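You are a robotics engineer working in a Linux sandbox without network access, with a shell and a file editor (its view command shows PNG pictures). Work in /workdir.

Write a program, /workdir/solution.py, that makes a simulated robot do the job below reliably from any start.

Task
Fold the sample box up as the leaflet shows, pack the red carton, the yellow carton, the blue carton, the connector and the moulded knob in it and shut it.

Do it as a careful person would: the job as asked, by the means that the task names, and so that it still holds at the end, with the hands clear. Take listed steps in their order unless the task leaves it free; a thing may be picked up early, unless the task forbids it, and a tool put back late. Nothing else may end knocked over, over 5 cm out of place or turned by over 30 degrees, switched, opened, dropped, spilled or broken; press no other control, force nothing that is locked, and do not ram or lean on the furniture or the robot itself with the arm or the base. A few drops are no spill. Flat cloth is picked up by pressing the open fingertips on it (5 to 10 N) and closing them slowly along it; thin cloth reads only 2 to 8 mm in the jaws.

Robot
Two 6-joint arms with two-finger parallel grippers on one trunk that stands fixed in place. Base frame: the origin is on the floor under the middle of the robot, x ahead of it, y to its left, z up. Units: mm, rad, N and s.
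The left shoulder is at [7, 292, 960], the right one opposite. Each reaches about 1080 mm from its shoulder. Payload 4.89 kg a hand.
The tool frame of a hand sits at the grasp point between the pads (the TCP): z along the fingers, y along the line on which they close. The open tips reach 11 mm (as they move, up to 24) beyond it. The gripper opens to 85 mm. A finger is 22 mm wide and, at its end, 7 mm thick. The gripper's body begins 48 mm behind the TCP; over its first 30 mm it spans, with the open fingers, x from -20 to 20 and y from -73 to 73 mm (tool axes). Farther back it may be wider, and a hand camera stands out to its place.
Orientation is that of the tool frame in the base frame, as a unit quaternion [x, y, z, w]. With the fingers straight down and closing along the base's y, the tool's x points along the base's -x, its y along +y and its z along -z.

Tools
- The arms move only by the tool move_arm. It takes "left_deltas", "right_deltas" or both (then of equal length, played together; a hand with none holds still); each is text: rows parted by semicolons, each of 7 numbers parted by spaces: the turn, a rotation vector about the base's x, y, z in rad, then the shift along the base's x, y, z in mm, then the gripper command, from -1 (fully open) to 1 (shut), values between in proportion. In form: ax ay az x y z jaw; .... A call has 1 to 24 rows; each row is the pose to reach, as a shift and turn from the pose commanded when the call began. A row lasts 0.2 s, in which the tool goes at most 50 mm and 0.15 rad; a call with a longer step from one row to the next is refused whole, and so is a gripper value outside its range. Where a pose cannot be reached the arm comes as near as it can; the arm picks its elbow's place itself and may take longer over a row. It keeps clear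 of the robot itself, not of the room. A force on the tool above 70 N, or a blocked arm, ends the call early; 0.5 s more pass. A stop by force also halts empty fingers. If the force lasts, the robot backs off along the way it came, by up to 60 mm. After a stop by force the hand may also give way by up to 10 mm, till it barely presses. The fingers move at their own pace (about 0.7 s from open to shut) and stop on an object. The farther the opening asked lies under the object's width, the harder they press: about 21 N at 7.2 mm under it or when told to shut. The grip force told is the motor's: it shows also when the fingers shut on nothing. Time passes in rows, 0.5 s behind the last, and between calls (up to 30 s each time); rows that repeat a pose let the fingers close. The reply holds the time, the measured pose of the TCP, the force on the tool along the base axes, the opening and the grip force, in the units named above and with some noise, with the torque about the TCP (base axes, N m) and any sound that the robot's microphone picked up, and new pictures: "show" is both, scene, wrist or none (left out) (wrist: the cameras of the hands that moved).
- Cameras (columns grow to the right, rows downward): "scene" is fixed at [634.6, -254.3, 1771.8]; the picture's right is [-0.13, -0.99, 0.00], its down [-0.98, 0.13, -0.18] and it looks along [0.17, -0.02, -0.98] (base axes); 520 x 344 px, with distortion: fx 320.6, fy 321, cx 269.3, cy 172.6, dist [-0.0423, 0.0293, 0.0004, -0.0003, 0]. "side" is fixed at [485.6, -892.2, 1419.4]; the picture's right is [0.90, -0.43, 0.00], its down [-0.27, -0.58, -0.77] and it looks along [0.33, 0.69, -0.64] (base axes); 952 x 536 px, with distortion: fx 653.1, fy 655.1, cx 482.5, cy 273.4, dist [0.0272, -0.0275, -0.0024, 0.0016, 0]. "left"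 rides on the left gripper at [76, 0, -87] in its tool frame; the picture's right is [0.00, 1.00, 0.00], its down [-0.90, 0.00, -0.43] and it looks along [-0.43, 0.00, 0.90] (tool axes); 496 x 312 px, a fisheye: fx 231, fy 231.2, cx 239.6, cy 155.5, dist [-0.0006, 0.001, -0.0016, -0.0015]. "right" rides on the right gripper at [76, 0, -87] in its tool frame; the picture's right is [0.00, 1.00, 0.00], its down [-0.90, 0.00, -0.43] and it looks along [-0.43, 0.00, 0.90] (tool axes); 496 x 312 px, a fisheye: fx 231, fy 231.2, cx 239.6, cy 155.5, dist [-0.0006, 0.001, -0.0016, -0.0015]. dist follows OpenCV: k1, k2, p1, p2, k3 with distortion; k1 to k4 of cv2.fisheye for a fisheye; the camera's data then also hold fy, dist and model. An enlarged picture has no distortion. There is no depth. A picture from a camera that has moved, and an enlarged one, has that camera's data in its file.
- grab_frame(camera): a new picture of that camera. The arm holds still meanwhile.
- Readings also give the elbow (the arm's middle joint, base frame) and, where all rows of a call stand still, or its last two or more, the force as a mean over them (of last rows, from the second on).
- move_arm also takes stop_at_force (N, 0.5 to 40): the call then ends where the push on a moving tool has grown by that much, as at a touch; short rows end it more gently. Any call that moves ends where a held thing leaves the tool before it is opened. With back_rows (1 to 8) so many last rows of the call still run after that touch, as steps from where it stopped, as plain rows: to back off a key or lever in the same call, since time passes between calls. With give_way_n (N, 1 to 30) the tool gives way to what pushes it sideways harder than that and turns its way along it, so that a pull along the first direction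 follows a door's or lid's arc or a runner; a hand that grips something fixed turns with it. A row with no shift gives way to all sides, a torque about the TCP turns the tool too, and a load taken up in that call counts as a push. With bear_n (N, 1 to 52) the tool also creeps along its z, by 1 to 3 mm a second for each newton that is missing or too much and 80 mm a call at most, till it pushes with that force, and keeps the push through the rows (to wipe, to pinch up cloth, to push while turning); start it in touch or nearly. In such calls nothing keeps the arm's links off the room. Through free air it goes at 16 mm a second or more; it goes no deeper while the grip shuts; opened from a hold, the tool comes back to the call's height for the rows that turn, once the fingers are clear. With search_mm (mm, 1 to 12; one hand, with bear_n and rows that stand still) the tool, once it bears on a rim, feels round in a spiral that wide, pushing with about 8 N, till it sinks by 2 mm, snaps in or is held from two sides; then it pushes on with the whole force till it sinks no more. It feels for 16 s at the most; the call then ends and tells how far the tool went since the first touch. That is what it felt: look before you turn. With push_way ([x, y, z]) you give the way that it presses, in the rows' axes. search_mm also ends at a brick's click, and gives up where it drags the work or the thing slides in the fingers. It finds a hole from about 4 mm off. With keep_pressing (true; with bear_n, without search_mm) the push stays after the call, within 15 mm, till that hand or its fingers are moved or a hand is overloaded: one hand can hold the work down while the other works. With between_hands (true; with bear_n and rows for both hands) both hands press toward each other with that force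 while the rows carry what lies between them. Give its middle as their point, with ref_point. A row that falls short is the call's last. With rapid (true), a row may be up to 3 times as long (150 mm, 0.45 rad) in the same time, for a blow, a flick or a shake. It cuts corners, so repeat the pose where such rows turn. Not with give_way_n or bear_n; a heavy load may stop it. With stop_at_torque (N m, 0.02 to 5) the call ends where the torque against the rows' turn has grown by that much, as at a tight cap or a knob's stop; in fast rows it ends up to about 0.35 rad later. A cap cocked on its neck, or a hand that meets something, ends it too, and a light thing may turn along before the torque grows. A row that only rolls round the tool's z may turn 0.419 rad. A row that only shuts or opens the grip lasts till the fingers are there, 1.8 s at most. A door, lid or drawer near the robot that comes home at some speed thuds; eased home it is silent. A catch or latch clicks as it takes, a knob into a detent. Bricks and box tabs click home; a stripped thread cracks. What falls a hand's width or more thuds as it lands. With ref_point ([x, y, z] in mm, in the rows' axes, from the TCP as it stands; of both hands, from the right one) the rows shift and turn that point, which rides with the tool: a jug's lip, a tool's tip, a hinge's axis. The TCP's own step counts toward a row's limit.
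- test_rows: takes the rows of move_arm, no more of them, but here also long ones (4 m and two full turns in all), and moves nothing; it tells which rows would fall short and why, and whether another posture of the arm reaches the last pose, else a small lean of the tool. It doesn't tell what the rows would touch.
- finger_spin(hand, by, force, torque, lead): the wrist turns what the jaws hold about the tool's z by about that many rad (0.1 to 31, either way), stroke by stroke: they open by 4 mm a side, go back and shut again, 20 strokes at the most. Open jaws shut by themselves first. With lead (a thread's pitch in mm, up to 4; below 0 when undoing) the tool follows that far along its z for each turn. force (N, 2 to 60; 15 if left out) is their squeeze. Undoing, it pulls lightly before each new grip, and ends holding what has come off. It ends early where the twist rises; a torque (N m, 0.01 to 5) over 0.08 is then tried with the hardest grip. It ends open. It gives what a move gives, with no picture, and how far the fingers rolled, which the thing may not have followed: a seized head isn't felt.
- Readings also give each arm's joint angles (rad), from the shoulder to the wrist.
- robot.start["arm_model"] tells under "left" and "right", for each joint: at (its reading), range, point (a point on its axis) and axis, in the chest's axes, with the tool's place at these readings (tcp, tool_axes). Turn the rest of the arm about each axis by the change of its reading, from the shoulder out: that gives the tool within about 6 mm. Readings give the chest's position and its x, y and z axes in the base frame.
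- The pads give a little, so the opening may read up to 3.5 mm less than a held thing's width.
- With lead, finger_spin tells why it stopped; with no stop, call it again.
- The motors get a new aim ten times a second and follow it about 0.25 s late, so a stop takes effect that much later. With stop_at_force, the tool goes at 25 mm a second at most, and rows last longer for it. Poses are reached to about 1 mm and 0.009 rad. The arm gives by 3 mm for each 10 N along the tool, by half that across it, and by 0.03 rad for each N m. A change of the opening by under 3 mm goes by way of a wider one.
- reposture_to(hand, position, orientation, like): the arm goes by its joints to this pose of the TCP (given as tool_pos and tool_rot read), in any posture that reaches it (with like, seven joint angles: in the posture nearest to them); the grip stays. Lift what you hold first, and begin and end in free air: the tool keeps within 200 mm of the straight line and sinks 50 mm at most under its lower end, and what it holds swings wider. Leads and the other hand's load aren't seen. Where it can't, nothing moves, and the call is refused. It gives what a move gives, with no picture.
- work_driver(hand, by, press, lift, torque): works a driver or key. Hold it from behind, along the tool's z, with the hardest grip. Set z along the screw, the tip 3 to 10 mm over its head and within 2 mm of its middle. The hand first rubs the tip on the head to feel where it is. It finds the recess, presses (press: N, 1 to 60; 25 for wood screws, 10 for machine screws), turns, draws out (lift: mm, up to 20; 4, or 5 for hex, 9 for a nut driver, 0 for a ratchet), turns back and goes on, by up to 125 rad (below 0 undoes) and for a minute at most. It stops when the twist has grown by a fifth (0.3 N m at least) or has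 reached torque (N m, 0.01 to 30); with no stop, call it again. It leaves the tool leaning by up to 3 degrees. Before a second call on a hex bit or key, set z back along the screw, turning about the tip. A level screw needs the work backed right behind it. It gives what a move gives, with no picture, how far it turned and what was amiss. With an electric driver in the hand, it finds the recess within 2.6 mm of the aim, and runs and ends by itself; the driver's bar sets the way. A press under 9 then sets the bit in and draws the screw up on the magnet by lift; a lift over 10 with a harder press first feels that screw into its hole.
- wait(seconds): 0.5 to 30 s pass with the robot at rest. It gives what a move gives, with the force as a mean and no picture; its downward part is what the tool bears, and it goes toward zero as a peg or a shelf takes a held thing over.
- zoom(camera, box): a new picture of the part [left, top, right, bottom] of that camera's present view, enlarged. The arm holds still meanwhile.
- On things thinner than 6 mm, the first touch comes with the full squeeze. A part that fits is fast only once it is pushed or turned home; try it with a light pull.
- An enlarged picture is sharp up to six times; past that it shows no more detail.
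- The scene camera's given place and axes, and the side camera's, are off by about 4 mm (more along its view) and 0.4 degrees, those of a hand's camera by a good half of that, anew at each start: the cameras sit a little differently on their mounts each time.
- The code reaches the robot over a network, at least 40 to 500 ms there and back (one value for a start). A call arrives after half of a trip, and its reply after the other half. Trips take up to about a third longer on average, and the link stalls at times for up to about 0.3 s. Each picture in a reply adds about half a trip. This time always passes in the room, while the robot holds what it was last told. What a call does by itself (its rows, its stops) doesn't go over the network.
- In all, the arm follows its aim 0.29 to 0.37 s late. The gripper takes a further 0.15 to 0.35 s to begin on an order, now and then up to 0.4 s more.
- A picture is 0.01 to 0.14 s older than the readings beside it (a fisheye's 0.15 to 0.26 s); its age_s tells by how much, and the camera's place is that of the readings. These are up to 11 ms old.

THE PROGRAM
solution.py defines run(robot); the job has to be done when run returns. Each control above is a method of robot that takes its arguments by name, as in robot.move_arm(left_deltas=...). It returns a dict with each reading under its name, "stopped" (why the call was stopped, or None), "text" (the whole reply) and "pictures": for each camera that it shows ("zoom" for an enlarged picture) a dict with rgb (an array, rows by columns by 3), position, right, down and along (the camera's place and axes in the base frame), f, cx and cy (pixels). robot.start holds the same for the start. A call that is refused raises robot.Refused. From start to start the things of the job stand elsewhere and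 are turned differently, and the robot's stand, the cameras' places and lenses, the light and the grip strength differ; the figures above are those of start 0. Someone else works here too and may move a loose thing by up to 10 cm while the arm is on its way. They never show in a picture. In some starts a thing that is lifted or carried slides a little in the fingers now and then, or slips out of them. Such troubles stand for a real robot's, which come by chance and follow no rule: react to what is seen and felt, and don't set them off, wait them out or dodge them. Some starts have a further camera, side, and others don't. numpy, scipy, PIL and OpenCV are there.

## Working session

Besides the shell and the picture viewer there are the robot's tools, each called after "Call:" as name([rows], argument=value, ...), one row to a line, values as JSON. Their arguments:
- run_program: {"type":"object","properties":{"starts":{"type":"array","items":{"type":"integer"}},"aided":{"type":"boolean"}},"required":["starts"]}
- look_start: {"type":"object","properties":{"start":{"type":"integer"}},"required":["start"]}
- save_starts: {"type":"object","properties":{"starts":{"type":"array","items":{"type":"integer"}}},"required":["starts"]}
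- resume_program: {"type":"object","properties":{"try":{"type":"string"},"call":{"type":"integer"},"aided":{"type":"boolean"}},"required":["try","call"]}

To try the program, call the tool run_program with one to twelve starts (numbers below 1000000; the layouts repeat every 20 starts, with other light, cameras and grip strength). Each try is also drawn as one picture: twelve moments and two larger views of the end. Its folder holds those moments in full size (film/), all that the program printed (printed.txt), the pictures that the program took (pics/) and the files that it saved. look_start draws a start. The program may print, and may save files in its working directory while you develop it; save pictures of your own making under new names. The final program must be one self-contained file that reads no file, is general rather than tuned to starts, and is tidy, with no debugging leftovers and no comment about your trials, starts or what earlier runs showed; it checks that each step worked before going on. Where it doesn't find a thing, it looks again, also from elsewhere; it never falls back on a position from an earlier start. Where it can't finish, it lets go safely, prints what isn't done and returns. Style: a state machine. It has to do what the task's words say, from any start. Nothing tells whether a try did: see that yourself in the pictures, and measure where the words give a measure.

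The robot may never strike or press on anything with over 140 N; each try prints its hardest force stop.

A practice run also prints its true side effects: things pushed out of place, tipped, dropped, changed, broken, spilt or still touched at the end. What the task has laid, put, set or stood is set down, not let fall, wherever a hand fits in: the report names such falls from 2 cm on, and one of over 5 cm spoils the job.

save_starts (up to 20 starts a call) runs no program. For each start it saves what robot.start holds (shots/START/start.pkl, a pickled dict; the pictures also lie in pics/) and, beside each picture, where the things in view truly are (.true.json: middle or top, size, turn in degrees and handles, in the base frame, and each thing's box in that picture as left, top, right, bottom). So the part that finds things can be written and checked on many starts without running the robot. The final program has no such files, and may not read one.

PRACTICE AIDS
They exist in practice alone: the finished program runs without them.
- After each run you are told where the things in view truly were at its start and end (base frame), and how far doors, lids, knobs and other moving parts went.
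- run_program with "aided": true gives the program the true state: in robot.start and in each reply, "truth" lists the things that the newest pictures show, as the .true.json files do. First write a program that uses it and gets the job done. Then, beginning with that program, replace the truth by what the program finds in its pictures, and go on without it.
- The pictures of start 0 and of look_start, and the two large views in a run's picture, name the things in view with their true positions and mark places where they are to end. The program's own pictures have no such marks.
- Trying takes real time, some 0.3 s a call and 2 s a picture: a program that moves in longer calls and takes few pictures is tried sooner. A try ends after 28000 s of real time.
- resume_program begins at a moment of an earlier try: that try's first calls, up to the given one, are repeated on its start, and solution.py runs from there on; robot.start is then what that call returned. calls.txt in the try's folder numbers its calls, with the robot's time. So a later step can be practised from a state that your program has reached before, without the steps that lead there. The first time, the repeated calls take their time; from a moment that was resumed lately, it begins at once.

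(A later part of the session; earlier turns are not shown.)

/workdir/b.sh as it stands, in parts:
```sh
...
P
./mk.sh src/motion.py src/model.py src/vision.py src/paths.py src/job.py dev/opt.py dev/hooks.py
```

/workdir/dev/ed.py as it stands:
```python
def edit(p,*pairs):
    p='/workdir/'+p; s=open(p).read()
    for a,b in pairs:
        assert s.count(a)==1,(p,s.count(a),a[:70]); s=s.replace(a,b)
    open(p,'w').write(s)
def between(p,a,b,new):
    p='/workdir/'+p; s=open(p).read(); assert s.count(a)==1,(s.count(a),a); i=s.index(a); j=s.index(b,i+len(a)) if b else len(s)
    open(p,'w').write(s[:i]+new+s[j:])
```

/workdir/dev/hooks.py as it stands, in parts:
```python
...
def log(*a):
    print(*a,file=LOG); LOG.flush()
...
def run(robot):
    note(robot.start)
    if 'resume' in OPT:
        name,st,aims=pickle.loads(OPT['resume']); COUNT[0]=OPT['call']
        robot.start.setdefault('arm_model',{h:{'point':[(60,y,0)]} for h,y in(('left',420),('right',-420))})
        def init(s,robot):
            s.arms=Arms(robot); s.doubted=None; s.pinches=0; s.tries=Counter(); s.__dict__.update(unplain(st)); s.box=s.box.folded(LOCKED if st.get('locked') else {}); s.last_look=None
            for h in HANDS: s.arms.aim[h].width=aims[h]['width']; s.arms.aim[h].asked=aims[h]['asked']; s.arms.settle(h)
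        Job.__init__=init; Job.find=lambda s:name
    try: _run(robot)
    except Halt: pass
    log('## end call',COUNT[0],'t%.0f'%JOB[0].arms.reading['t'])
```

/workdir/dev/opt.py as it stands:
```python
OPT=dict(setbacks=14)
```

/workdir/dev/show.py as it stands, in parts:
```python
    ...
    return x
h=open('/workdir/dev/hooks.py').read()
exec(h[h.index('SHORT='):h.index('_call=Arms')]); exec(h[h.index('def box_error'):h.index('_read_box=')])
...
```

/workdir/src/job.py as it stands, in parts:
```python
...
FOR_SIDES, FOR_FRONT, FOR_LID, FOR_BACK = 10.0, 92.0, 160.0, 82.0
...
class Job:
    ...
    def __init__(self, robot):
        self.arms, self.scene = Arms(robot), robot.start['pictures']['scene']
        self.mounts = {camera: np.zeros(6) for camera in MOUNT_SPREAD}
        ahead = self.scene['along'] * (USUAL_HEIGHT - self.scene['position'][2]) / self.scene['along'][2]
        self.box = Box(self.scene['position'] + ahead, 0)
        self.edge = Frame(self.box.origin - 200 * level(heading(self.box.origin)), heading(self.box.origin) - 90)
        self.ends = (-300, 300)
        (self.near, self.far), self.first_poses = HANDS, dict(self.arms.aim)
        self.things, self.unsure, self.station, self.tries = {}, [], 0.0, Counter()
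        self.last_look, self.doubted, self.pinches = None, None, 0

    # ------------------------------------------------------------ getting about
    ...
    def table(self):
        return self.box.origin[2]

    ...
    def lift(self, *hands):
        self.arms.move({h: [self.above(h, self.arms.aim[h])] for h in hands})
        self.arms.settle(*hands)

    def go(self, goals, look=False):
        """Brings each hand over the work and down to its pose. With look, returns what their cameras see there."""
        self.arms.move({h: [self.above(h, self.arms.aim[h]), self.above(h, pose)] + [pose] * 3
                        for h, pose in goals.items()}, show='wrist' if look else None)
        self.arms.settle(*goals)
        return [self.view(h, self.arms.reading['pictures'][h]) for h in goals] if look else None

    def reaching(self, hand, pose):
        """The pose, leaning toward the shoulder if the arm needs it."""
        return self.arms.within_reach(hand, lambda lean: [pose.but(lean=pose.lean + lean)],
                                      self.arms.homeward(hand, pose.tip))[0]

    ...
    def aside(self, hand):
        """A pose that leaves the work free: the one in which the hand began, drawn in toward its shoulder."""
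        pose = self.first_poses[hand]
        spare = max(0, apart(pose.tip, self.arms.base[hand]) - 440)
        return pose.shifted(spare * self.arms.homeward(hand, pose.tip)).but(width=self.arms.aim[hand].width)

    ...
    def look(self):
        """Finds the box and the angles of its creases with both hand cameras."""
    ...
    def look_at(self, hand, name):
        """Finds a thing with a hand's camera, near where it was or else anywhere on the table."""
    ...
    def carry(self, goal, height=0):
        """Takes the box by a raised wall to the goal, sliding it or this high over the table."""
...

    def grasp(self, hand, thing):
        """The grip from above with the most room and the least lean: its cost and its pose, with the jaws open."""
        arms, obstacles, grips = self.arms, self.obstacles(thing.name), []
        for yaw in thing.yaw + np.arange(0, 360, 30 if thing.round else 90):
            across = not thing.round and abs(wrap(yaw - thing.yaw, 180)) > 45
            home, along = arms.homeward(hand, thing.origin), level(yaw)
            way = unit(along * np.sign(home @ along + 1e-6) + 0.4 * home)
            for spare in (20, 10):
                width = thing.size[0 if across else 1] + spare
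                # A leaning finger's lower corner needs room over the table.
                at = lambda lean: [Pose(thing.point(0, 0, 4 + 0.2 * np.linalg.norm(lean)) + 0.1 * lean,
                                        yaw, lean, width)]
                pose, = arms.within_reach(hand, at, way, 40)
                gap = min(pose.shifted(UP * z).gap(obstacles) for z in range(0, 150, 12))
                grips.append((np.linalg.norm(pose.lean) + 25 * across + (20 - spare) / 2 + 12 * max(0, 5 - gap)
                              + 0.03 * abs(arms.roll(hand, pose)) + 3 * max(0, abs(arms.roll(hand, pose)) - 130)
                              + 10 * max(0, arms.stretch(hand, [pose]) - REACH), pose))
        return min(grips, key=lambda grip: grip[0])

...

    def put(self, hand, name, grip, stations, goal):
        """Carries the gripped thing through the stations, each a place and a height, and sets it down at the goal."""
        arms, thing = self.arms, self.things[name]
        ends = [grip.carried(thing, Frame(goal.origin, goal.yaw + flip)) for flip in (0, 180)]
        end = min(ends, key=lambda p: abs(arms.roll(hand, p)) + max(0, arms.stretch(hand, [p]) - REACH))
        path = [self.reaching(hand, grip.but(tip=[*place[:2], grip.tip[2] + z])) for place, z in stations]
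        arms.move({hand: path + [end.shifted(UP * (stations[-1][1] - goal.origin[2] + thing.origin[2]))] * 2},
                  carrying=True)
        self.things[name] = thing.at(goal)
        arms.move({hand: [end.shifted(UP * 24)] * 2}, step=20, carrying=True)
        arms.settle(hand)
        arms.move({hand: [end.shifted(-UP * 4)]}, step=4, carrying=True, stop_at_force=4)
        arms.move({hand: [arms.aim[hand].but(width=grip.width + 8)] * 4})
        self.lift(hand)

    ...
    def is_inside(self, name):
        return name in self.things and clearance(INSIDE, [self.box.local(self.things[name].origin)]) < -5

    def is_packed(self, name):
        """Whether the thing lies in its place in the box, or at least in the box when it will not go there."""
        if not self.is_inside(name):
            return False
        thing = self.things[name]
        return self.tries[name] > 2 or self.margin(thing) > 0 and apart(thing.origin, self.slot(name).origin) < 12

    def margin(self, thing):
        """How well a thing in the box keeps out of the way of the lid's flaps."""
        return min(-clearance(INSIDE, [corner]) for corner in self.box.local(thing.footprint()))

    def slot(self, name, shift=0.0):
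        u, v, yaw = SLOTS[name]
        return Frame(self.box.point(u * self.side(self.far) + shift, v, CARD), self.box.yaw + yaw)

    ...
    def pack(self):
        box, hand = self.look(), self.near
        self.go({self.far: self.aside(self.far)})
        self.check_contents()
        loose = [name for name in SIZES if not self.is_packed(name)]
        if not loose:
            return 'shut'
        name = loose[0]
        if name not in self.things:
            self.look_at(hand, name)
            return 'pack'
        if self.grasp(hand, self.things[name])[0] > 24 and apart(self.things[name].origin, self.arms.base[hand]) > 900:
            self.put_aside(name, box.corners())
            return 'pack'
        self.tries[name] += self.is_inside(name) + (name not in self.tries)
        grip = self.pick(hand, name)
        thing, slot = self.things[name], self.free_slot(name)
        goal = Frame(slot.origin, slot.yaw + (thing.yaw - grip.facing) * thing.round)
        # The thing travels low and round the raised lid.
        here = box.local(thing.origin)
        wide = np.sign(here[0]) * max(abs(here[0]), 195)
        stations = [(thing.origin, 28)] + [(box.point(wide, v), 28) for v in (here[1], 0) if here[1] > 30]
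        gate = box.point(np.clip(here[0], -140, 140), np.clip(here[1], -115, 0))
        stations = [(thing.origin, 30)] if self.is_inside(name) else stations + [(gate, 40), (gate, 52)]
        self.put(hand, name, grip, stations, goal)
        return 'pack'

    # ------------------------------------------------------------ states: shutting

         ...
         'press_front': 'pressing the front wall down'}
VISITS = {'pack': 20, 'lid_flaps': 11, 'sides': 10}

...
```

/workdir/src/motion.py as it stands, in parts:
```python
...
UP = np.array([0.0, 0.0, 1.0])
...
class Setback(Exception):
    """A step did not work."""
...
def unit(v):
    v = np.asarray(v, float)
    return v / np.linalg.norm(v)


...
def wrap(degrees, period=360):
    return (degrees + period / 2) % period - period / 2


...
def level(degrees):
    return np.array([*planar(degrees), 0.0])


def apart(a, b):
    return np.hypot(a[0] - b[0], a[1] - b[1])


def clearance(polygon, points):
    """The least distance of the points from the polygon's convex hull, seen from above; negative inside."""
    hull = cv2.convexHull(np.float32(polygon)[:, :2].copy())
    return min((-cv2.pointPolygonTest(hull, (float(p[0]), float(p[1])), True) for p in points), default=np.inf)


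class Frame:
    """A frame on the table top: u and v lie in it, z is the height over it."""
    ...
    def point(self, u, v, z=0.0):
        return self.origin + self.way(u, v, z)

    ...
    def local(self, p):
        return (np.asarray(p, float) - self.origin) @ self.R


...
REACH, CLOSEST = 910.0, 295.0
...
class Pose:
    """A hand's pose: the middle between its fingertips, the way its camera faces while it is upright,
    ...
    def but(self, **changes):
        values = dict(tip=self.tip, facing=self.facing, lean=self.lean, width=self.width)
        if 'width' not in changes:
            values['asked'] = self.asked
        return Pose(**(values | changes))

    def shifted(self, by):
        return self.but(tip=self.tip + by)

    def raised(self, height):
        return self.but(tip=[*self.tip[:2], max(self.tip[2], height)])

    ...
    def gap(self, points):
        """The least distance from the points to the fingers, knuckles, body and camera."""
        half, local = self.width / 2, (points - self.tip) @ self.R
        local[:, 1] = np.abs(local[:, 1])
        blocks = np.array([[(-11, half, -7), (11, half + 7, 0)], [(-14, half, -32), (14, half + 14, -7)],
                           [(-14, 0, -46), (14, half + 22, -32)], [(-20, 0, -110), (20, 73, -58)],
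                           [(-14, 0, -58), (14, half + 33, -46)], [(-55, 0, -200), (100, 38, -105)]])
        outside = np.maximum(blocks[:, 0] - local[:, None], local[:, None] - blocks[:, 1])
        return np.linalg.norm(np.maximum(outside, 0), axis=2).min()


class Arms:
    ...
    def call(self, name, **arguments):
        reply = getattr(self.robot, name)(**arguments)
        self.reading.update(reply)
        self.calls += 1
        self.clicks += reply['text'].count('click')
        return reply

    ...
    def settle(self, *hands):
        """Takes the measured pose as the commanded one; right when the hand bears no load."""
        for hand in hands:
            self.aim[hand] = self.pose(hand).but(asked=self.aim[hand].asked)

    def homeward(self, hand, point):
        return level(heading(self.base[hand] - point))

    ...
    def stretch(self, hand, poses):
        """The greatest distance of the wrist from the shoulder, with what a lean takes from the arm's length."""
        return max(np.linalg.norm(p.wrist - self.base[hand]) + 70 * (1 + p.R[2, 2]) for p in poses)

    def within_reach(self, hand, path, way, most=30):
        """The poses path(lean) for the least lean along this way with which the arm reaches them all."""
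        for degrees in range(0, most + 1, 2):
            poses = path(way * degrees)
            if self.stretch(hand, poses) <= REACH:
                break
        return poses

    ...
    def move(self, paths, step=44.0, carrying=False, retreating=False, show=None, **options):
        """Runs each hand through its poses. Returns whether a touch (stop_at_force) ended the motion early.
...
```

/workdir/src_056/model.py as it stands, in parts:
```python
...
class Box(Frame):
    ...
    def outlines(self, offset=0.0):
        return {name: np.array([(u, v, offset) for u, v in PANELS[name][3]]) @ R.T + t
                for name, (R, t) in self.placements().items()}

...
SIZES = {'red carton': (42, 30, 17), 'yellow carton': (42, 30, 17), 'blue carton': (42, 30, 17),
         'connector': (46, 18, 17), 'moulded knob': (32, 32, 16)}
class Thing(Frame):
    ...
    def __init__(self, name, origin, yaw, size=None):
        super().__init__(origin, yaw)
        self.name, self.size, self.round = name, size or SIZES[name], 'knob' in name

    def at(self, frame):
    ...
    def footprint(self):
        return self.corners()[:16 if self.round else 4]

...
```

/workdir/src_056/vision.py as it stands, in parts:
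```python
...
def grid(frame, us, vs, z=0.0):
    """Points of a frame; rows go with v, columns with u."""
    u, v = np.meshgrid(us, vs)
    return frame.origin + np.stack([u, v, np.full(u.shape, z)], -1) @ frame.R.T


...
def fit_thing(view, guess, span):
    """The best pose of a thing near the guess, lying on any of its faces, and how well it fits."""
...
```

View /tmp/m.png

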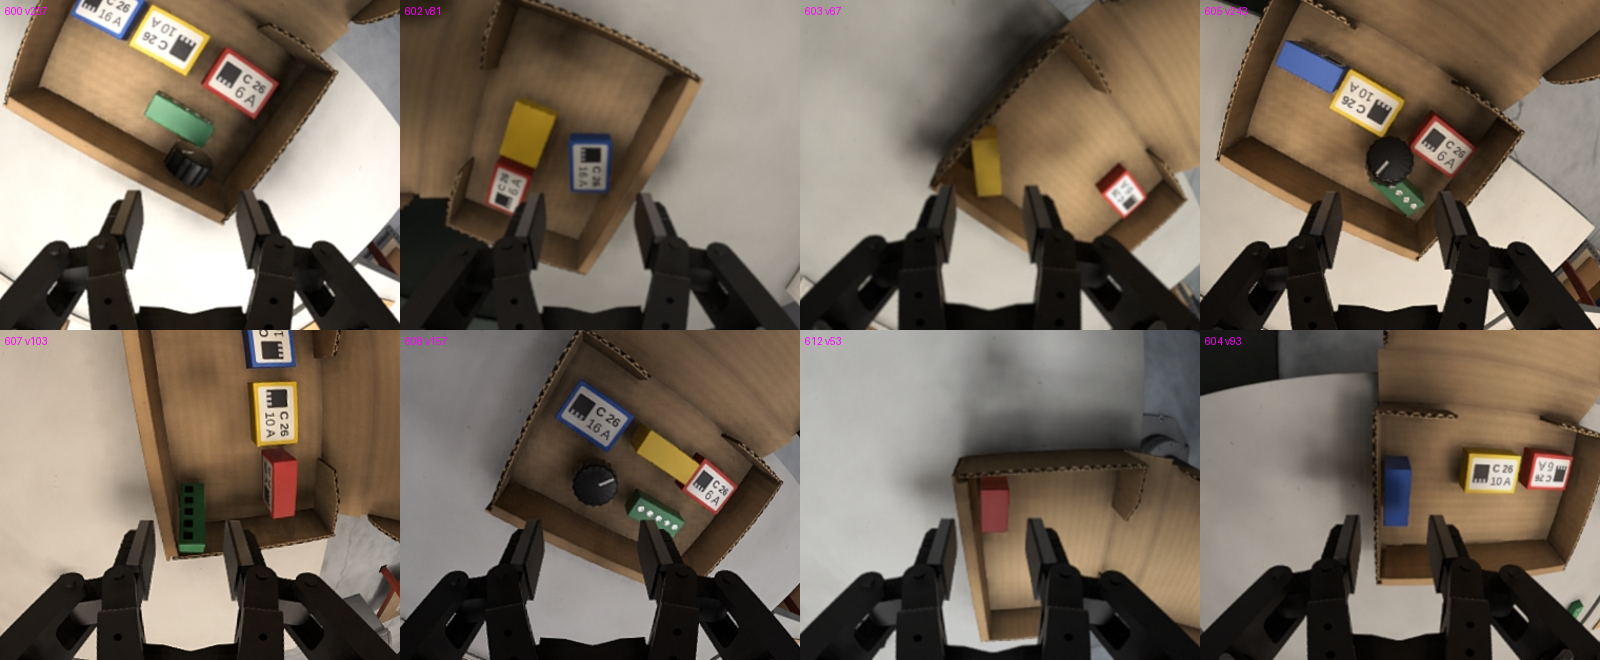

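```bash
cd /workdir && show(){ awk -v a=$2 -v b=$3 '/^[0-9]+ /{n=$1} n>=a && n<=b' runs/059_start$1/log.txt | sed 's/  */ /g' | cut -c1-250; }; show 608 286 294 | grep -v '^##'; for s in 601 606 609 610 603; do echo $s;  n=$(grep 'call.* shut$' runs/059_start$s/log.txt | sed -n 2p | awk '{print $4}'); show $s $((n+4)) $((n+7)) | grep -v '^##'; done; ls runs/059_start608/ | grep -v pkl; ls runs/059_start608/pics | tail -22; grep -n 'Lw' runs/059_start608/log.txt | grep -v '##' | awk '{print $1,$NF,$(NF-1)}' | uniq -f1 | head -40
```

```text
286 move t 783.5 r p[ 817. -170. 916.6] F[0. 0.3 0.9] w26.2 q6 -81 | Ls92 Rs89 LF90 RF90 LB94 RB91 fw89 wt82 iw97 tk47 Lw88 Rw92
287 move t 787.1 l p[654.1 -62.8 915.4] F[0. 0.6 0.2] w0.0 q6 -41 r p[ 651.7 -279. 917.5] F[-0.8 0.4 0.3] w0.0 q6 -69 | Ls92 Rs89 LF90 RF90 LB94 RB91 fw89 wt82 iw97 bw37 tk47 Lw88 Rw92
288 move t 790.9 l p[ 817.8 -121.9 799. ] F[ 0.9 0.1 -0.1] w29.7 q6 -68 r p[ 581. -168.9 914.6] F[ 0.7 -0.1 -0.7] w60.2 q6 -80 | Ls92 Rs89 LF90 RF90 LB94 RB91 fw89 wt82 iw97 bw37 tk47 Lw88 Rw92
289 move t 792.9 l p[ 817.5 -121.2 773.3] F[ 0. -0.4 1.2] w9.3 q6 -69 | Ls92 Rs89 LF90 RF90 LB94 RB91 fw90 wt81 iw99 bw37 tk47 Lw88 Rw92
290 move t 798.1 r p[ 768.8 -171.3 857.9] F[-0.9 0.4 2.7] w49.8 q6 -82 | Ls92 Rs89 LF90 RF90 LB94 RB91 fw90 wt81 iw99 bw90 lid42 tk47 Lw88 Rw95
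291 move t 800.5 l p[827.8 -30.7 821.2] F[-0.1 0. 0.3] w20.6 q6 -77 | Ls92 Rs89 LF90 RF90 LB94 RB91 fw89 wt80 iw99 bw91 lid42 tk50 Lw88 Rw92
292 move t 804.7 l p[644.5 29.1 799.3] F[0.4 0.4 0.1] w69.9 q6 24 r p[ 789.5 -170.9 818.3] F[-0.7 -0.4 5.7] w64.6 q6 -81 | Ls92 Rs89 LF90 RF90 LB94 RB91 fw89 wt80 iw99 bw91 lid44 tk127 Lw86 Rw92
293 move t 806.8 l p[ 678.7 -148.3 770.6] F[-0.6 -0.1 0.1] w69.9 q6 34 | Ls92 Rs89 LF90 RF90 LB94 RB92 fw89 wt80 iw99 bw91 lid44 tk127 Lw86 Rw92
294 move t 808.6 r p[ 786.3 -169.3 814.4] F[-3.6 0.6 9.2] w64.1 q6 -81 | Ls92 Rs89 LF90 RF90 LB94 RB93 fw89 wt80 iw99 bw90 lid44 tk150 Lw85 Rw92
601
274 move t 833.8 r p[ 771.2 -168.2 857.9] F[-0.5 -0.4 1.5] w49.3 q6 -82 | Ls89 Rs89 LF90 RF90 LB94 RB91 fw90 wt85 iw96 bw91 lid43 tk62 Lw91 Rw93
275 move t 836.4 l p[829.5 -31.9 821.9] F[ 0. 0.2 -0.6] w19.5 q6 -77 | Ls89 Rs89 LF90 RF90 LB94 RB91 fw89 wt84 iw95 bw90 lid42 tk62 Lw91 Rw94
276 move t 840.8 l p[649.2 30.8 796.4] F[-0.4 0.5 0.9] w70.0 q6 24 r p[ 792.1 -168.6 816.5] F[-0.5 -0.5 1.5] w61.8 q6 -81 | Ls89 Rs89 LF90 RF90 LB94 RB91 fw89 wt84 iw95 bw90 lid65 tk62 Lw91 Rw94
277 move t 843.3 l p[ 681.7 -148.4 769. ] F[-0.3 0. 0.8] w70.0 q6 35 | Ls89 Rs89 LF90 RF90 LB94 RB92 fw89 wt84 iw95 bw90 lid65 tk62 Lw91 Rw94
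606
311 move t 863.5 r p[ 769.5 -174.6 858.4] F[-1. -0.5 1.7] w49.3 q6 -83 | Ls89 Rs89 LF90 RF90 LB88 RB92 fw89 wt89 iw92 bw90 lid42 tk47 Lw94 Rw92
312 move t 866.0 l p[826.4 -33. 818. ] F[-0.4 0. 0.1] w20.4 q6 -76 | Ls89 Rs89 LF90 RF90 LB88 RB92 fw89 wt87 iw92 bw90 lid42 tk49 Lw94 Rw91
313 move t 870.2 l p[649.2 26.7 802.1] F[ 0.2 -0.1 -1.1] w70.4 q6 24 r p[ 791.6 -174.3 814.6] F[-0.2 0.2 1.2] w60.8 q6 -81 | Ls89 Rs89 LF90 RF90 LB88 RB92 fw89 wt87 iw92 bw90 lid67 tk52 Lw94 Rw91
314 move t 872.5 l p[ 681.1 -155. 771.6] F[-0.2 0.7 -0.8] w70.4 q6 35 | Ls89 Rs89 LF90 RF90 LB90 RB92 fw89 wt87 iw92 bw90 lid67 tk52 Lw94 Rw91
609
300 move t 804.4 r p[ 766.9 -169.5 860. ] F[-0.5 0. 2.3] w49.0 q6 -82 | Ls89 Rs89 LF90 RF90 LB92 RB91 fw90 wt81 iw99 bw90 lid40 tk53 Lw89 Rw89
301 move t 807.5 l p[831.1 -30.5 821.4] F[ 0.6 -0.1 -0.2] w20.4 q6 -77 | Ls89 Rs89 LF90 RF90 LB92 RB91 fw90 wt80 iw99 bw90 lid40 tk54 Lw89 Rw88
302 move t 814.0 l p[647.1 30.1 802.2] F[-0.4 0.1 -0.2] w70.9 q6 23 r p[ 788.3 -169.6 815.2] F[0.5 0.3 1.3] w59.0 q6 -81 | Ls89 Rs89 LF90 RF90 LB92 RB91 fw89 wt80 iw99 bw90 lid66 tk60 Lw89 Rw88
303 move t 816.1 l p[ 679.7 -149.5 771.6] F[0.9 0.8 0.3] w70.9 q6 34 | Ls89 Rs89 LF90 RF90 LB91 RB91 fw89 wt80 iw99 bw91 lid65 tk58 Lw89 Rw88
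610
293 move t 839.1 r p[ 769.3 -171.7 858.5] F[-0.5 -0.1 2.2] w49.2 q6 -82 | Ls89 Rs89 LF90 RF90 LB94 RB93 fw90 wt81 iw99 bw90 lid42 tk49 Lw90 Rw91
294 move t 841.6 l p[830.2 -33.3 820.9] F[-0.2 0. -0.2] w20.3 q6 -77 | Ls89 Rs89 LF90 RF90 LB94 RB93 fw89 wt80 iw99 bw90 lid42 tk49 Lw90 Rw90
295 move t 846.1 l p[648. 30.6 800.1] F[-0.3 0.2 -1.2] w70.0 q6 24 r p[ 791. -171.5 815. ] F[0.7 0.1 2.1] w61.2 q6 -81 | Ls89 Rs89 LF90 RF90 LB94 RB93 fw89 wt80 iw99 bw90 lid67 tk51 Lw90 Rw90
296 move t 848.4 l p[ 679.6 -149.5 770.8] F[-0.8 0.5 -0.1] w70.0 q6 35 | Ls89 Rs89 LF90 RF90 LB94 RB93 fw89 wt80 iw99 bw90 lid67 tk51 Lw90 Rw90
603
315 move t 870.3 r p[ 769.3 -170.8 858.2] F[-0.7 0.4 2.2] w49.0 q6 -82 | Ls89 Rs89 LF90 RF90 LB93 RB90 fw90 wt88 iw92 bw91 lid42 tk46 Lw92 Rw90
316 move t 872.7 l p[828.7 -32. 818.6] F[-0.4 -1.1 0. ] w19.7 q6 -78 | Ls89 Rs89 LF90 RF90 LB93 RB90 fw89 wt86 iw92 bw90 lid42 tk49 Lw92 Rw89
317 move t 877.1 l p[648.7 30.8 800. ] F[-0.3 -0.2 -0.2] w69.9 q6 24 r p[ 792.1 -170.7 815.1] F[ 0.1 -0.5 0.6] w61.6 q6 -81 | Ls89 Rs89 LF90 RF90 LB93 RB90 fw89 wt86 iw92 bw90 lid66 tk53 Lw92 Rw89
318 move t 879.4 l p[ 679.7 -149.8 770.8] F[ 0. -0.2 -0.8] w69.9 q6 35 | Ls89 Rs89 LF90 RF90 LB93 RB91 fw89 wt86 iw92 bw90 lid66 tk53 Lw92 Rw89
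calls.txt
film
film.png
log.txt
pics
printed.txt
solution.py
386_left.json
386_left.png
386_right.json
386_right.png
388_scene.json
388_scene.png
389_left.json
389_left.png
389_right.json
389_right.png
390_left.json
390_left.png
390_right.json
390_right.png
395_left.json
395_left.png
395_right.json
395_right.png
396_left.json
396_left.png
396_right.json
396_right.png
152:101 Rw92 Lw151
153:102 Rw92 Lw153
154:103 Rw92 Lw88
508:290 Rw95 Lw88
509:291 Rw92 Lw88
510:292 Rw92 Lw86
512:294 Rw92 Lw85
513:295 Rw92 Lw84
514:296 Rw92 Lw83
515:297 Rw92 Lw82
516:298 Rw92 Lw75
517:299 Rw92 Lw71
518:300 Rw92 Lw72
519:301 Rw92 Lw73
520:302 Rw92 Lw72
521:303 Rw92 Lw73
540:316 Rw95 Lw73
541:317 Rw92 Lw73
542:318 Rw92 Lw71
545:321 Rw92 Lw70
547:323 Rw92 Lw71
549:325 Rw92 Lw70
551:327 Rw92 Lw71
```

```bash
cd /workdir && grep -v '##' runs/059_start608/log.txt | awk '{for(i=1;i<=NF;i++) if($i ~ /^Ls/) print $1,$i,$(i+1)}' | uniq -f1 | tr '\n' ';'; echo; for r in runs/04[47]_* runs/05[5679]_*; do [ -f $r/log.txt ] || continue; grep -B3 -m1 'call.* shut$' $r/log.txt >/dev/null; python3 - $r <<'P'
import sys,re
L=open(sys.argv[1]+'/log.txt').read().split('\n'); on=False; last=None
for l in L:
    if re.match(r'## ---- call.* shut$',l): on=True
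    if on and 'guard' in l and last: keep=last
    m=re.search(r'\| (Ls\d+ Rs\d+).*(Lw\d+ Rw\d+)',l)
    if m and not l.startswith('##'):
        last=m[1]+' '+m[2]
        if on and re.search(r'lid4\d',l): print(sys.argv[1][5:],last); break
P
done
```

```text
29 Ls135 Rs78;30 Ls136 Rs78;31 Ls79 Rs78;36 Ls78 Rs78;37 Ls77 Rs80;39 Ls77 Rs78;40 Ls77 Rs77;48 Ls79 Rs77;49 Ls78 Rs77;50 Ls75 Rs77;51 Ls72 Rs77;57 Ls72 Rs90;58 Ls72 Rs89;59 Ls72 Rs82;63 Ls87 Rs82;65 Ls89 Rs77;66 Ls87 Rs79;67 Ls87 Rs80;68 Ls87 Rs81;69 Ls87 Rs83;70 Ls87 Rs86;71 Ls87 Rs87;76 Ls89 Rs89;202 Ls92 Rs89;303 Ls88 Rs89;342 Ls89 Rs89;
055_start300 Ls89 Rs89 Lw90 Rw93
055_start301 Ls89 Rs89 Lw93 Rw92
055_start302 Ls89 Rs89 Lw94 Rw90
055_start303 Ls89 Rs89 Lw90 Rw89
055_start304 Ls89 Rs89 Lw90 Rw89
055_start305 Ls89 Rs89 Lw90 Rw89
055_start306 Ls89 Rs89 Lw93 Rw87
055_start307 Ls89 Rs89 Lw90 Rw94
055_start309 Ls89 Rs89 Lw90 Rw93
055_start310 Ls89 Rs89 Lw89 Rw90
055_start311 Ls89 Rs89 Lw96 Rw88
055_start317 Ls89 Rs89 Lw90 Rw87
059_start601 Ls89 Rs89 Lw91 Rw93
059_start603 Ls89 Rs89 Lw92 Rw90
059_start606 Ls89 Rs89 Lw94 Rw92
059_start608 Ls92 Rs89 Lw88 Rw95
059_start609 Ls89 Rs89 Lw89 Rw89
059_start610 Ls89 Rs89 Lw90 Rw91
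```

```bash
cd /workdir && rm -rf src_059 && cp -r src src_059 && grep -h -A1 'stopped in row.*asked' runs/059_start601/log.txt | head -3 | cut -c1-330; python3 - <<'P'
import re,glob,collections
W=collections.defaultdict(list)
for f in glob.glob('runs/0[45]*/log.txt'):
    L=open(f).read().split('\n')
    for i,l in enumerate(L):
        m=re.match(r'## \d+ fit v\d+ q\S+ (\w+ ?\w*) \[.*size (\(.*?\))',l)
        if m and i+4<len(L) and all(re.match(r'\d+ move',x) for x in L[i+1:i+5]):
            w=[float(re.search(r' w([\d.]+)',x)[1]) for x in L[i+1:i+5]]
            if w[2]<w[1]-4: W[(m[1].split()[-1],m[2])].append(w[2])
for k,v in W.items(): print(k,len(v),sorted(collections.Counter(round(x) for x in v).items()))
P
grep -h 'left the tool' runs/0[45]*/printed.txt | cut -c1-90; cat dev/ed.py
```

```text
152 move t 485.9 r p[ 660.7 -131.7  750.8] F[0.2 0.6 0.4] w29.5 q6 -76 stopped in row 8 (right hand): the force on the tool changed by as much as was asked; the commanded pose now lies on the row's line, as far along as t | Ls89 Rs89 LF90 RF90 LB94 RB91 fw89 wt86 iw92 tk62 Lw91 Rw93
153 move t 488.1 r p[ 660.8 -130.7  750.5] F[-0.4  0.1 -0.5] w37.5 q6 -76  | Ls89 Rs89 LF90 RF90 LB94 RB91 fw89 wt86 iw92 tk62 Lw91 Rw93
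--
('carton', '(42, 30, 17)') 191 [(29, 51), (30, 139), (41, 1)]
('connector', '(46, 18, 17)') 66 [(17, 1), (18, 61), (19, 3), (46, 1)]
('knob', '(32, 32, 16)') 58 [(31, 4), (32, 54)]
('carton', '(42, 17, 30)') 4 [(20, 1), (41, 2), (42, 1)]
Trouble in packing the things: stopped in row 2 (right hand): the held thing left the tool
Trouble in packing the things: stopped in row 8 (right hand): the held thing left the tool
Trouble in turning the tray round: stopped in row 8 (right hand): the held thing left the 
Trouble in packing the things: stopped in row 15 (right hand): the held thing left the too
Trouble in packing the things: stopped in row 8 (left hand): the held thing left the tool;
Trouble in turning the tray round: stopped in row 14 (left hand): the held thing left the 
Trouble in packing the things: stopped in row 1 (right hand): the held thing left the tool
Trouble in packing the things: stopped in row 8 (right hand): the held thing left the tool
Trouble in packing the things: stopped in row 15 (right hand): the held thing left the too
def edit(p,*pairs):
    p='/workdir/'+p; s=open(p).read()
    for a,b in pairs:
        assert s.count(a)==1,(p,s.count(a),a[:70]); s=s.replace(a,b)
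    open(p,'w').write(s)
def between(p,a,b,new):
    p='/workdir/'+p; s=open(p).read(); assert s.count(a)==1,(s.count(a),a); i=s.index(a); j=s.index(b,i+len(a)) if b else len(s)
    open(p,'w').write(s[:i]+new+s[j:])
```

```bash
cd /workdir && python3 - <<'P'
exec(open('/workdir/dev/ed.py').read())
edit('src/motion.py',
('''        """The least distance from the points to the fingers, knuckles, body and camera."""''',
 '''        """The least distance from the points to the fingers, the space between them, the body and the camera."""'''),
('''        blocks = np.array([[(-11, half, -7), (11, half + 7, 0)], [(-14, half, -32), (14, half + 14, -7)],''',
 '''        blocks = np.array([[(-11, 0, -7), (11, half + 7, 0)], [(-14, 0, -32), (14, half + 14, -7)],'''))
edit('src/model.py',
('''        self.name, self.size, self.round = name, size or SIZES[name], 'knob' in name
''','''        self.name, self.size = name, size or SIZES[name]
        self.round, self.on_end = 'knob' in name, self.size[2] > self.size[0]
'''))
edit('src/job.py',
('''        self.things, self.unsure, self.station, self.tries = {}, [], 0.0, Counter()
        self.last_look, self.doubted, self.pinches = None, None, 0
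''','''        self.things, self.set_down, self.tries, self.missed = {}, set(), Counter(), None
        self.unsure, self.station, self.last_look, self.doubted, self.pinches = [], 0.0, None, None, 0
'''))
between('src/job.py','''    def grasp(self, hand, thing):''','''    def put(self, hand, name''','''    def room(self, pose, obstacles):
        """How near a hand comes to the obstacles on its way down to the pose."""
        return min(pose.shifted(UP * z).gap(obstacles) for z in range(0, 150, 12))

    def grasp(self, hand, thing):
        """The grip from above with the most room and the least lean: its cost and its pose, with the jaws open."""
        arms, obstacles, grips = self.arms, self.obstacles(thing.name), []
        for yaw in thing.yaw + np.arange(0, 360, 30 if thing.round else 90):
            across = not thing.round and abs(wrap(yaw - thing.yaw, 180)) > 45
            home, along = arms.homeward(hand, thing.origin), level(yaw)
            way = unit(along * np.sign(home @ along + 1e-6) + 0.4 * home)
            for spare in (20, 10):
                width = thing.size[0 if across else 1] + spare
                # A leaning finger's lower corner needs room over the table.
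                at = lambda lean: [Pose(thing.point(0, 0, 4 + 0.2 * np.linalg.norm(lean)) + 0.1 * lean,
                                        yaw, lean, width)]
                pose, = arms.within_reach(hand, at, way, 40)
                roll, room = abs(arms.roll(hand, pose)), self.room(pose, obstacles)
                grips.append((np.linalg.norm(pose.lean) + 25 * across + (20 - spare) / 2 + 12 * max(0, 5 - room)
                              + 0.03 * roll + 3 * max(0, roll - 130) + 10 * max(0, arms.stretch(hand, [pose]) - REACH),
                              pose))
        return min(grips, key=lambda grip: grip[0])

    def nudge(self, hand, thing):
        """Presses on a thing's top and slides it into the open. One that stands on end falls flat by that."""
        arms, obstacles = self.arms, self.obstacles(thing.name)

        def openness(way):
            return sum(min(clearance(thing.footprint() + way * k, obstacles),
                           self.edge.local(thing.origin + way * k)[1] - 30) for k in (9, 18, 27))

        way = max((level(thing.yaw + yaw) for yaw in range(90, 450, 180 if thing.on_end else 30)), key=openness)
        tips = grid(Frame(thing.origin, self.box.yaw), (-8, 0, 8), (-8, 0, 8), thing.size[2]).reshape(-1, 3)
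        pose = min((self.reaching(hand, Pose(tip, self.box.yaw + yaw)) for tip in tips for yaw in range(0, 360, 90)),
                   key=lambda p: apart(p.tip, thing.origin) + 8 * max(0, 4 - self.room(p, obstacles))
                   + 0.04 * abs(arms.roll(hand, p)))
        self.go({hand: pose.raised(self.table + 68)})
        if arms.move({hand: [pose.but(tip=[*pose.tip[:2], self.table + 12])]}, step=4, stop_at_force=5):
            arms.move({hand: [arms.aim[hand].shifted(way * k - UP * 3) for k in (0, 28)]}, step=7)
        self.lift(hand)

    def pick(self, hand, name):
        """Grips a thing and lifts it. Returns the pose in which the hand gripped it."""
        arms, thing = self.arms, self.look_at(hand, name)
        pose, at_box = self.grasp(hand, thing)[1], clearance(self.box.outlines()['floor'], [thing.origin]) < 40
        if thing.on_end or self.room(pose, self.obstacles(name)) < 2 or at_box and self.missed == name:
            self.missed = None
            self.nudge(hand, thing)
            raise Setback(f'the {name} lay where the jaws could not take it')
        self.missed = name
        view, = self.go({hand: pose.shifted(UP * 60)}, look=True)
        score, thing = fit_thing(view, thing, 8)
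        pose = self.grasp(hand, thing)[1]
        if score < 0.22 or thing.on_end or self.room(pose, self.obstacles(name)) < 1:
            raise Setback(f'the {name} does not lie as it seemed to')
        self.things[name] = thing
        width = thing.size[0 if abs(wrap(pose.facing - thing.yaw, 180)) > 45 else 1]
        grip = pose.but(width=width, asked=0)
        arms.move({hand: [pose.shifted(UP * 60)] + [pose.shifted(UP * (46 if at_box else thing.size[2] + 4))] * 2},
                  step=25)
        arms.settle(hand)
        if arms.move({hand: [pose]}, step=5, stop_at_force=8):
            raise Setback(f'a finger has met something at the {name}')
        arms.move({hand: [grip] * 5})
        if not -4 < arms.width(hand) - width < 2.2:
            raise Setback(f'the {name} is not in the jaws')
        self.missed = None
        return grip

''')
between('src/job.py','''    def is_packed(self, name):''','''    def margin(self''','''    def is_packed(self, name):
        """Whether the thing has been set down in its place, or at least lies in the box when it will not go there."""
        if not self.is_inside(name):
            return False
        thing = self.things[name]
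        in_place = name in self.set_down and apart(thing.origin, self.slot(name).origin) < 12
        return self.tries[name] > 6 or self.margin(thing) > 0 and (in_place or self.tries[name] > 4)

''')
edit('src/job.py',
('''        box, hand = self.look(), self.near
        self.go({self.far: self.aside(self.far)})
''','''        box, hand = self.look(), self.near
        if self.edge.local(box.origin)[1] < FOR_BACK - 16:
            self.carry(Frame(box.origin + self.edge.way(0, 30), box.yaw))
            return 'pack'
        self.go({self.far: self.aside(self.far)})
'''),
('''        self.tries[name] += self.is_inside(name) + (name not in self.tries)
        grip = self.pick(hand, name)
''','''        self.tries[name] += self.is_inside(name)
        grip = self.pick(hand, name)
        self.set_down.discard(name)
'''),
('''        self.put(hand, name, grip, stations, goal)
        return 'pack'
''','''        self.put(hand, name, grip, stations, goal)
        self.set_down.add(name)
        return 'pack'
'''),
("'pack': 20","'pack': 30"))
# hooks: several resumes in one build
edit('dev/hooks.py',
('''    if 'resume' in OPT:
''','''    if 'resumes' in OPT:
        OPT['call'],OPT['resume']=OPT['resumes'][min(OPT['resumes'],key=lambda t:abs(t-robot.start['t']))]
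    if 'resume' in OPT:
'''),
('''s.tries=Counter(); s.__dict__''','''s.tries=Counter(); s.missed=None; s.set_down=set(st['things'])if 0 else set(st.get('tries',[])); s.__dict__'''))
P
cat > br.sh <<'P'
#!/bin/bash
# ./br.sh "OPT dict" extra.py state1.pkl state2.pkl ...   (states are told apart by the robot's time)
cd /workdir
python3 - "$1" "${@:3}" > dev/opt.py <<'Q'
import sys,os,re
print('OPT='+sys.argv[1]); print('OPT["resumes"]={}')
for f in sys.argv[2:]:
    c=int(os.path.basename(f)[1:4]); L=open(os.path.dirname(f)+'/log.txt').read()
    t=float(re.search(r'^%d \w+ t ([\d.]+)'%c,L,re.M)[1])
    print('OPT["resumes"][%r]=(%d,%r)'%(t,c,open(f,'rb').read())); print(f,c,t,file=sys.stderr)
Q
./mk.sh src/motion.py src/model.py src/vision.py src/paths.py src/job.py dev/opt.py dev/hooks.py $2
P
chmod +x br.sh; for s in 600 602 603 604 605 607 612; do echo -n "$s: "; grep -E 'INJECT drop|call.* pack$|SETBACK' runs/059_start$s/log.txt | sed -E 's/## ---- call ([0-9]+).*/@\1/; s/## INJECT drop (\w+).*/D:\1/; s/## SETBACK Setback..(.{12}).*/[\1]/' | tr '\n' ' '; echo; done; head -5 runs/059_start603/calls.txt | cut -c1-150
```

```text
600: @131 D:red [injected dro] @143 @158 D:yellow [injected dro] @171 @187 D:blue [injected dro] @200 @216 D:connector [injected dro] @229 @242 D:moulded [injected dro] @255 [the moulded ] @261 [the moulded ] @267 [the moulded ] @273 [the moulded ] @279 [the moulded ] @285 [the moulded ] @291 [the moulded ] @297 [the moulded ] @303 [the moulded ] @309 [the moulded ] 
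602: @138 D:red [injected dro] @149 @161 D:yellow [injected dro] @174 @187 D:blue [injected dro] @200 [a finger has] @212 [a finger has] @221 [a finger has] @230 [the box is n] @237 [the box is n] @244 [the box is n] @251 [the box is n] @258 [the box is n] @265 [the box is n] @272 [the box is n] @279 [the box is n] @286 [the box is n] 
603: @137 D:red [injected dro] @148 @163 D:yellow [injected dro] @176 [a finger has] @188 [a finger has] @197 [a finger has] @206 [a finger has] @215 D:blue [injected dro] @228 @244 [the connecto] @250 D:connector [injected dro] @263 @276 D:moulded [injected dro] @289 @302 
604: @135 D:red [injected dro] @146 @161 D:yellow [injected dro] @174 @190 [the blue car] @196 D:blue [injected dro] @209 @225 [the red cart] @236 [the box is n] @243 [the box is n] @250 [the box is n] @257 [the box is n] @264 [the box is n] @271 [the box is n] @278 [the box is n] @285 [the box is n] @292 [the box is n] @299 [the box is n] 
605: @134 D:red [injected dro] @145 @160 D:yellow [injected dro] @173 @189 D:blue [injected dro] @202 @215 @228 [a finger has] @237 D:connector [injected dro] @250 @263 [stopped in r] @275 [a finger has] @284 [a finger has] @293 [a finger has] @302 [the moulded ] @308 D:moulded [injected dro] @321 [the moulded ] @327 [a finger has] @336 [a finger has] @345 [a finger has] 
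607: @135 D:red [injected dro] @146 @161 D:yellow [injected dro] @174 @190 D:blue [injected dro] @203 @216 D:connector [injected dro] @229 [a finger has] @238 [the connecto] @250 @263 [the connecto] @275 [the connecto] @287 [the connecto] @299 [the connecto] @311 @324 [the connecto] @336 [the connecto] @348 [the connecto] @360 [the box is n] @367 [the box is n] 
612: @134 D:red [injected dro] @145 [a finger has] @156 [a finger has] @165 [a finger has] @174 [a finger has] @183 [a finger has] @192 [a finger has] @201 [a finger has] @210 [a finger has] @219 [a finger has] @228 [a finger has] @237 [a finger has] @246 [a finger has] @255 [a finger has] @264 [a finger has] 
1 2.8 s move_arm
2 3.0 s grab_frame
3 6.8 s move_arm
4 8.8 s move_arm
5 10.9 s move_arm
```

```bash
cd /workdir && R=runs/059_start; ./br.sh "dict(setbacks=16,until='shut')" dev/x5.py ${R}612/s145_pack.pkl ${R}607/s229_pack.pkl ${R}603/s176_pack.pkl ${R}600/s255_pack.pkl ${R}605/s321_pack.pkl ${R}604/s209_pack.pkl; awk 'length>120{print FILENAME": "FNR}' src/*.py
```

```text
runs/059_start612/s145_pack.pkl 145 425.4
runs/059_start607/s229_pack.pkl 229 666.9
runs/059_start603/s176_pack.pkl 176 506.7
runs/059_start600/s255_pack.pkl 255 723.1
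runs/059_start605/s321_pack.pkl 321 874.9
runs/059_start604/s209_pack.pkl 209 593.5
```

Call:
resume_program(try="059_start612", call=145, aided=true)

```text
start 612: the program ran to its end; ended at 1071 s after 249 calls; force stops 0; side effects: red carton was let fall 4 cm into its place; moulded knob was let fall 5 cm into its place; picture: runs/060_start612/film.png
truly, at the start (base frame, mm): sample box middle [787.0, -258.0, 741.0], turned -101.0 degrees; red carton middle [832.0, -524.0, 748.0], turned -10.0 degrees; sample box inside top [789.0, -258.0, 743.0], turned -101.0 degrees; yellow carton middle [920.0, -451.0, 748.0], turned -162.0 degrees; blue carton middle [738.0, -463.0, 748.0], turned 61.0 degrees; connector middle [775.0, 19.0, 748.0], turned 135.0 degrees; moulded knob middle [896.0, -25.0, 748.0], turned -145.0 degrees; sample box left front ear middle [723.0, -136.0, 741.0], turned to -0.0 degrees (shut 90.0, open 0.0); sample box right front ear middle [682.0, -346.0, 741.0], turned to -0.0 degrees (shut 90.0, open 0.0); sample box inner wall middle [658.0, -233.0, 741.0], turned to 0.0 degrees (shut 90.0, open 0.0); sample box wall top middle [681.0, -237.0, 741.0], turned to -0.0 degrees (shut 90.0, open 0.0); sample box front wall middle [704.0, -242.0, 741.0], turned to -0.0 degrees (shut 90.0, open 0.0); sample box right side middle [767.0, -363.0, 741.0], turned to 0.0 degrees (shut 90.0, open 0.0); sample box left side middle [808.0, -153.0, 741.0], turned to 0.0 degrees (shut 90.0, open 0.0); black thumb nut middle [812.0, 264.0, 754.0], turned -180.0 degrees; spacer sleeve middle [863.0, 214.0, 756.0], turned -90.0 degrees
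truly, at the end (base frame, mm): sample box middle [680.0, -35.0, 741.0], turned 92.0 degrees; red carton middle [697.0, -96.0, 751.0], turned 178.0 degrees; sample box inside top [679.0, -35.0, 743.0], turned 92.0 degrees; yellow carton middle [662.0, -36.0, 751.0], turned -87.0 degrees; blue carton middle [660.0, -86.0, 759.0], turned -87.0 degrees; connector middle [705.0, -6.0, 752.0], turned -87.0 degrees; moulded knob middle [782.0, -39.0, 748.0], turned -138.0 degrees; sample box wall top middle [741.0, -33.0, 783.0], turned to 82.2 degrees (shut 90.0, open 0.0); sample box front wall middle [745.0, -32.0, 762.0], turned to 89.3 degrees (shut 90.0, open 0.0); sample box inner wall middle [738.0, -33.0, 763.0], turned to 96.7 degrees (shut 90.0, open 0.0); sample box left front ear middle [744.0, -94.0, 762.0], turned to 89.5 degrees (shut 90.0, open 0.0); sample box right front ear middle [739.0, 29.0, 762.0], turned to 89.5 degrees (shut 90.0, open 0.0); sample box left side middle [684.0, -122.0, 762.0], turned to 88.9 degrees (shut 90.0, open 0.0); sample box right side middle [677.0, 52.0, 762.0], turned to 88.9 degrees (shut 90.0, open 0.0); sample box left back ear middle [623.0, -101.0, 762.0], turned to 92.6 degrees (shut 90.0, open 0.0); sample box right back ear middle [618.0, 26.0, 762.0], turned to 91.2 degrees (shut 90.0, open 0.0)
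truly, parts that move: sample box left front ear turns from 90 (shut) to 0 (open) degrees: -0 at the start, -8 to 141.6 on the way, 89.5 at the end; sample box right front ear turns from 90 (shut) to 0 (open) degrees: -0 at the start, -6.6 to 139 on the way, 89.5 at the end; sample box inner wall turns from 90 (shut) to 0 (open) degrees: 0 at the start, 0 to 122.3 on the way, 96.7 at the end; sample box wall top turns from 90 (shut) to 0 (open) degrees: -0 at the start, -0.2 to 89.2 on the way, 82.2 at the end; sample box front wall turns from 90 (shut) to 0 (open) degrees: -0 at the start, -1.7 to 91.8 on the way, 89.3 at the end; sample box right side turns from 90 (shut) to 0 (open) degrees: 0 at the start, -0.1 to 137.5 on the way, 88.9 at the end; sample box left side turns from 90 (shut) to 0 (open) degrees: 0 at the start, -0.2 to 138.1 on the way, 88.9 at the end; sample box back wall turns from 90 (shut) to 0 (open) degrees: -0 at the start, -0.2 to 83.8 on the way, 36.3 at the end
Trouble in packing the things: the red carton lay where the jaws could not take it
Trouble in packing the things: the red carton lay where the jaws could not take it
Trouble in packing the things: the red carton lay where the jaws could not take it
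Trouble in packing the things: the red carton lay where the jaws could not take it
Trouble in packing the things: the red carton lay where the jaws could not take it
Trouble in packing the things: the red carton lay where the jaws could not take it
Trouble in packing the things: the red carton lay where the jaws could not take it
Trouble in packing the things: the red carton lay where the jaws could not take it
Trouble in packing the things: the red carton lay where the jaws could not take it
Trouble in packing the things: the red carton lay where the jaws could not take it
Trouble in packing the things: injected drop
Trouble in packing the things: injected drop
Trouble in packing the things: the blue carton lay where the jaws could not take it
Trouble in packing the things: the connector lay where the jaws could not take it
Trouble in packing the things: injected drop
Trouble in packing the things: the connector lay where the jaws could not take it
```

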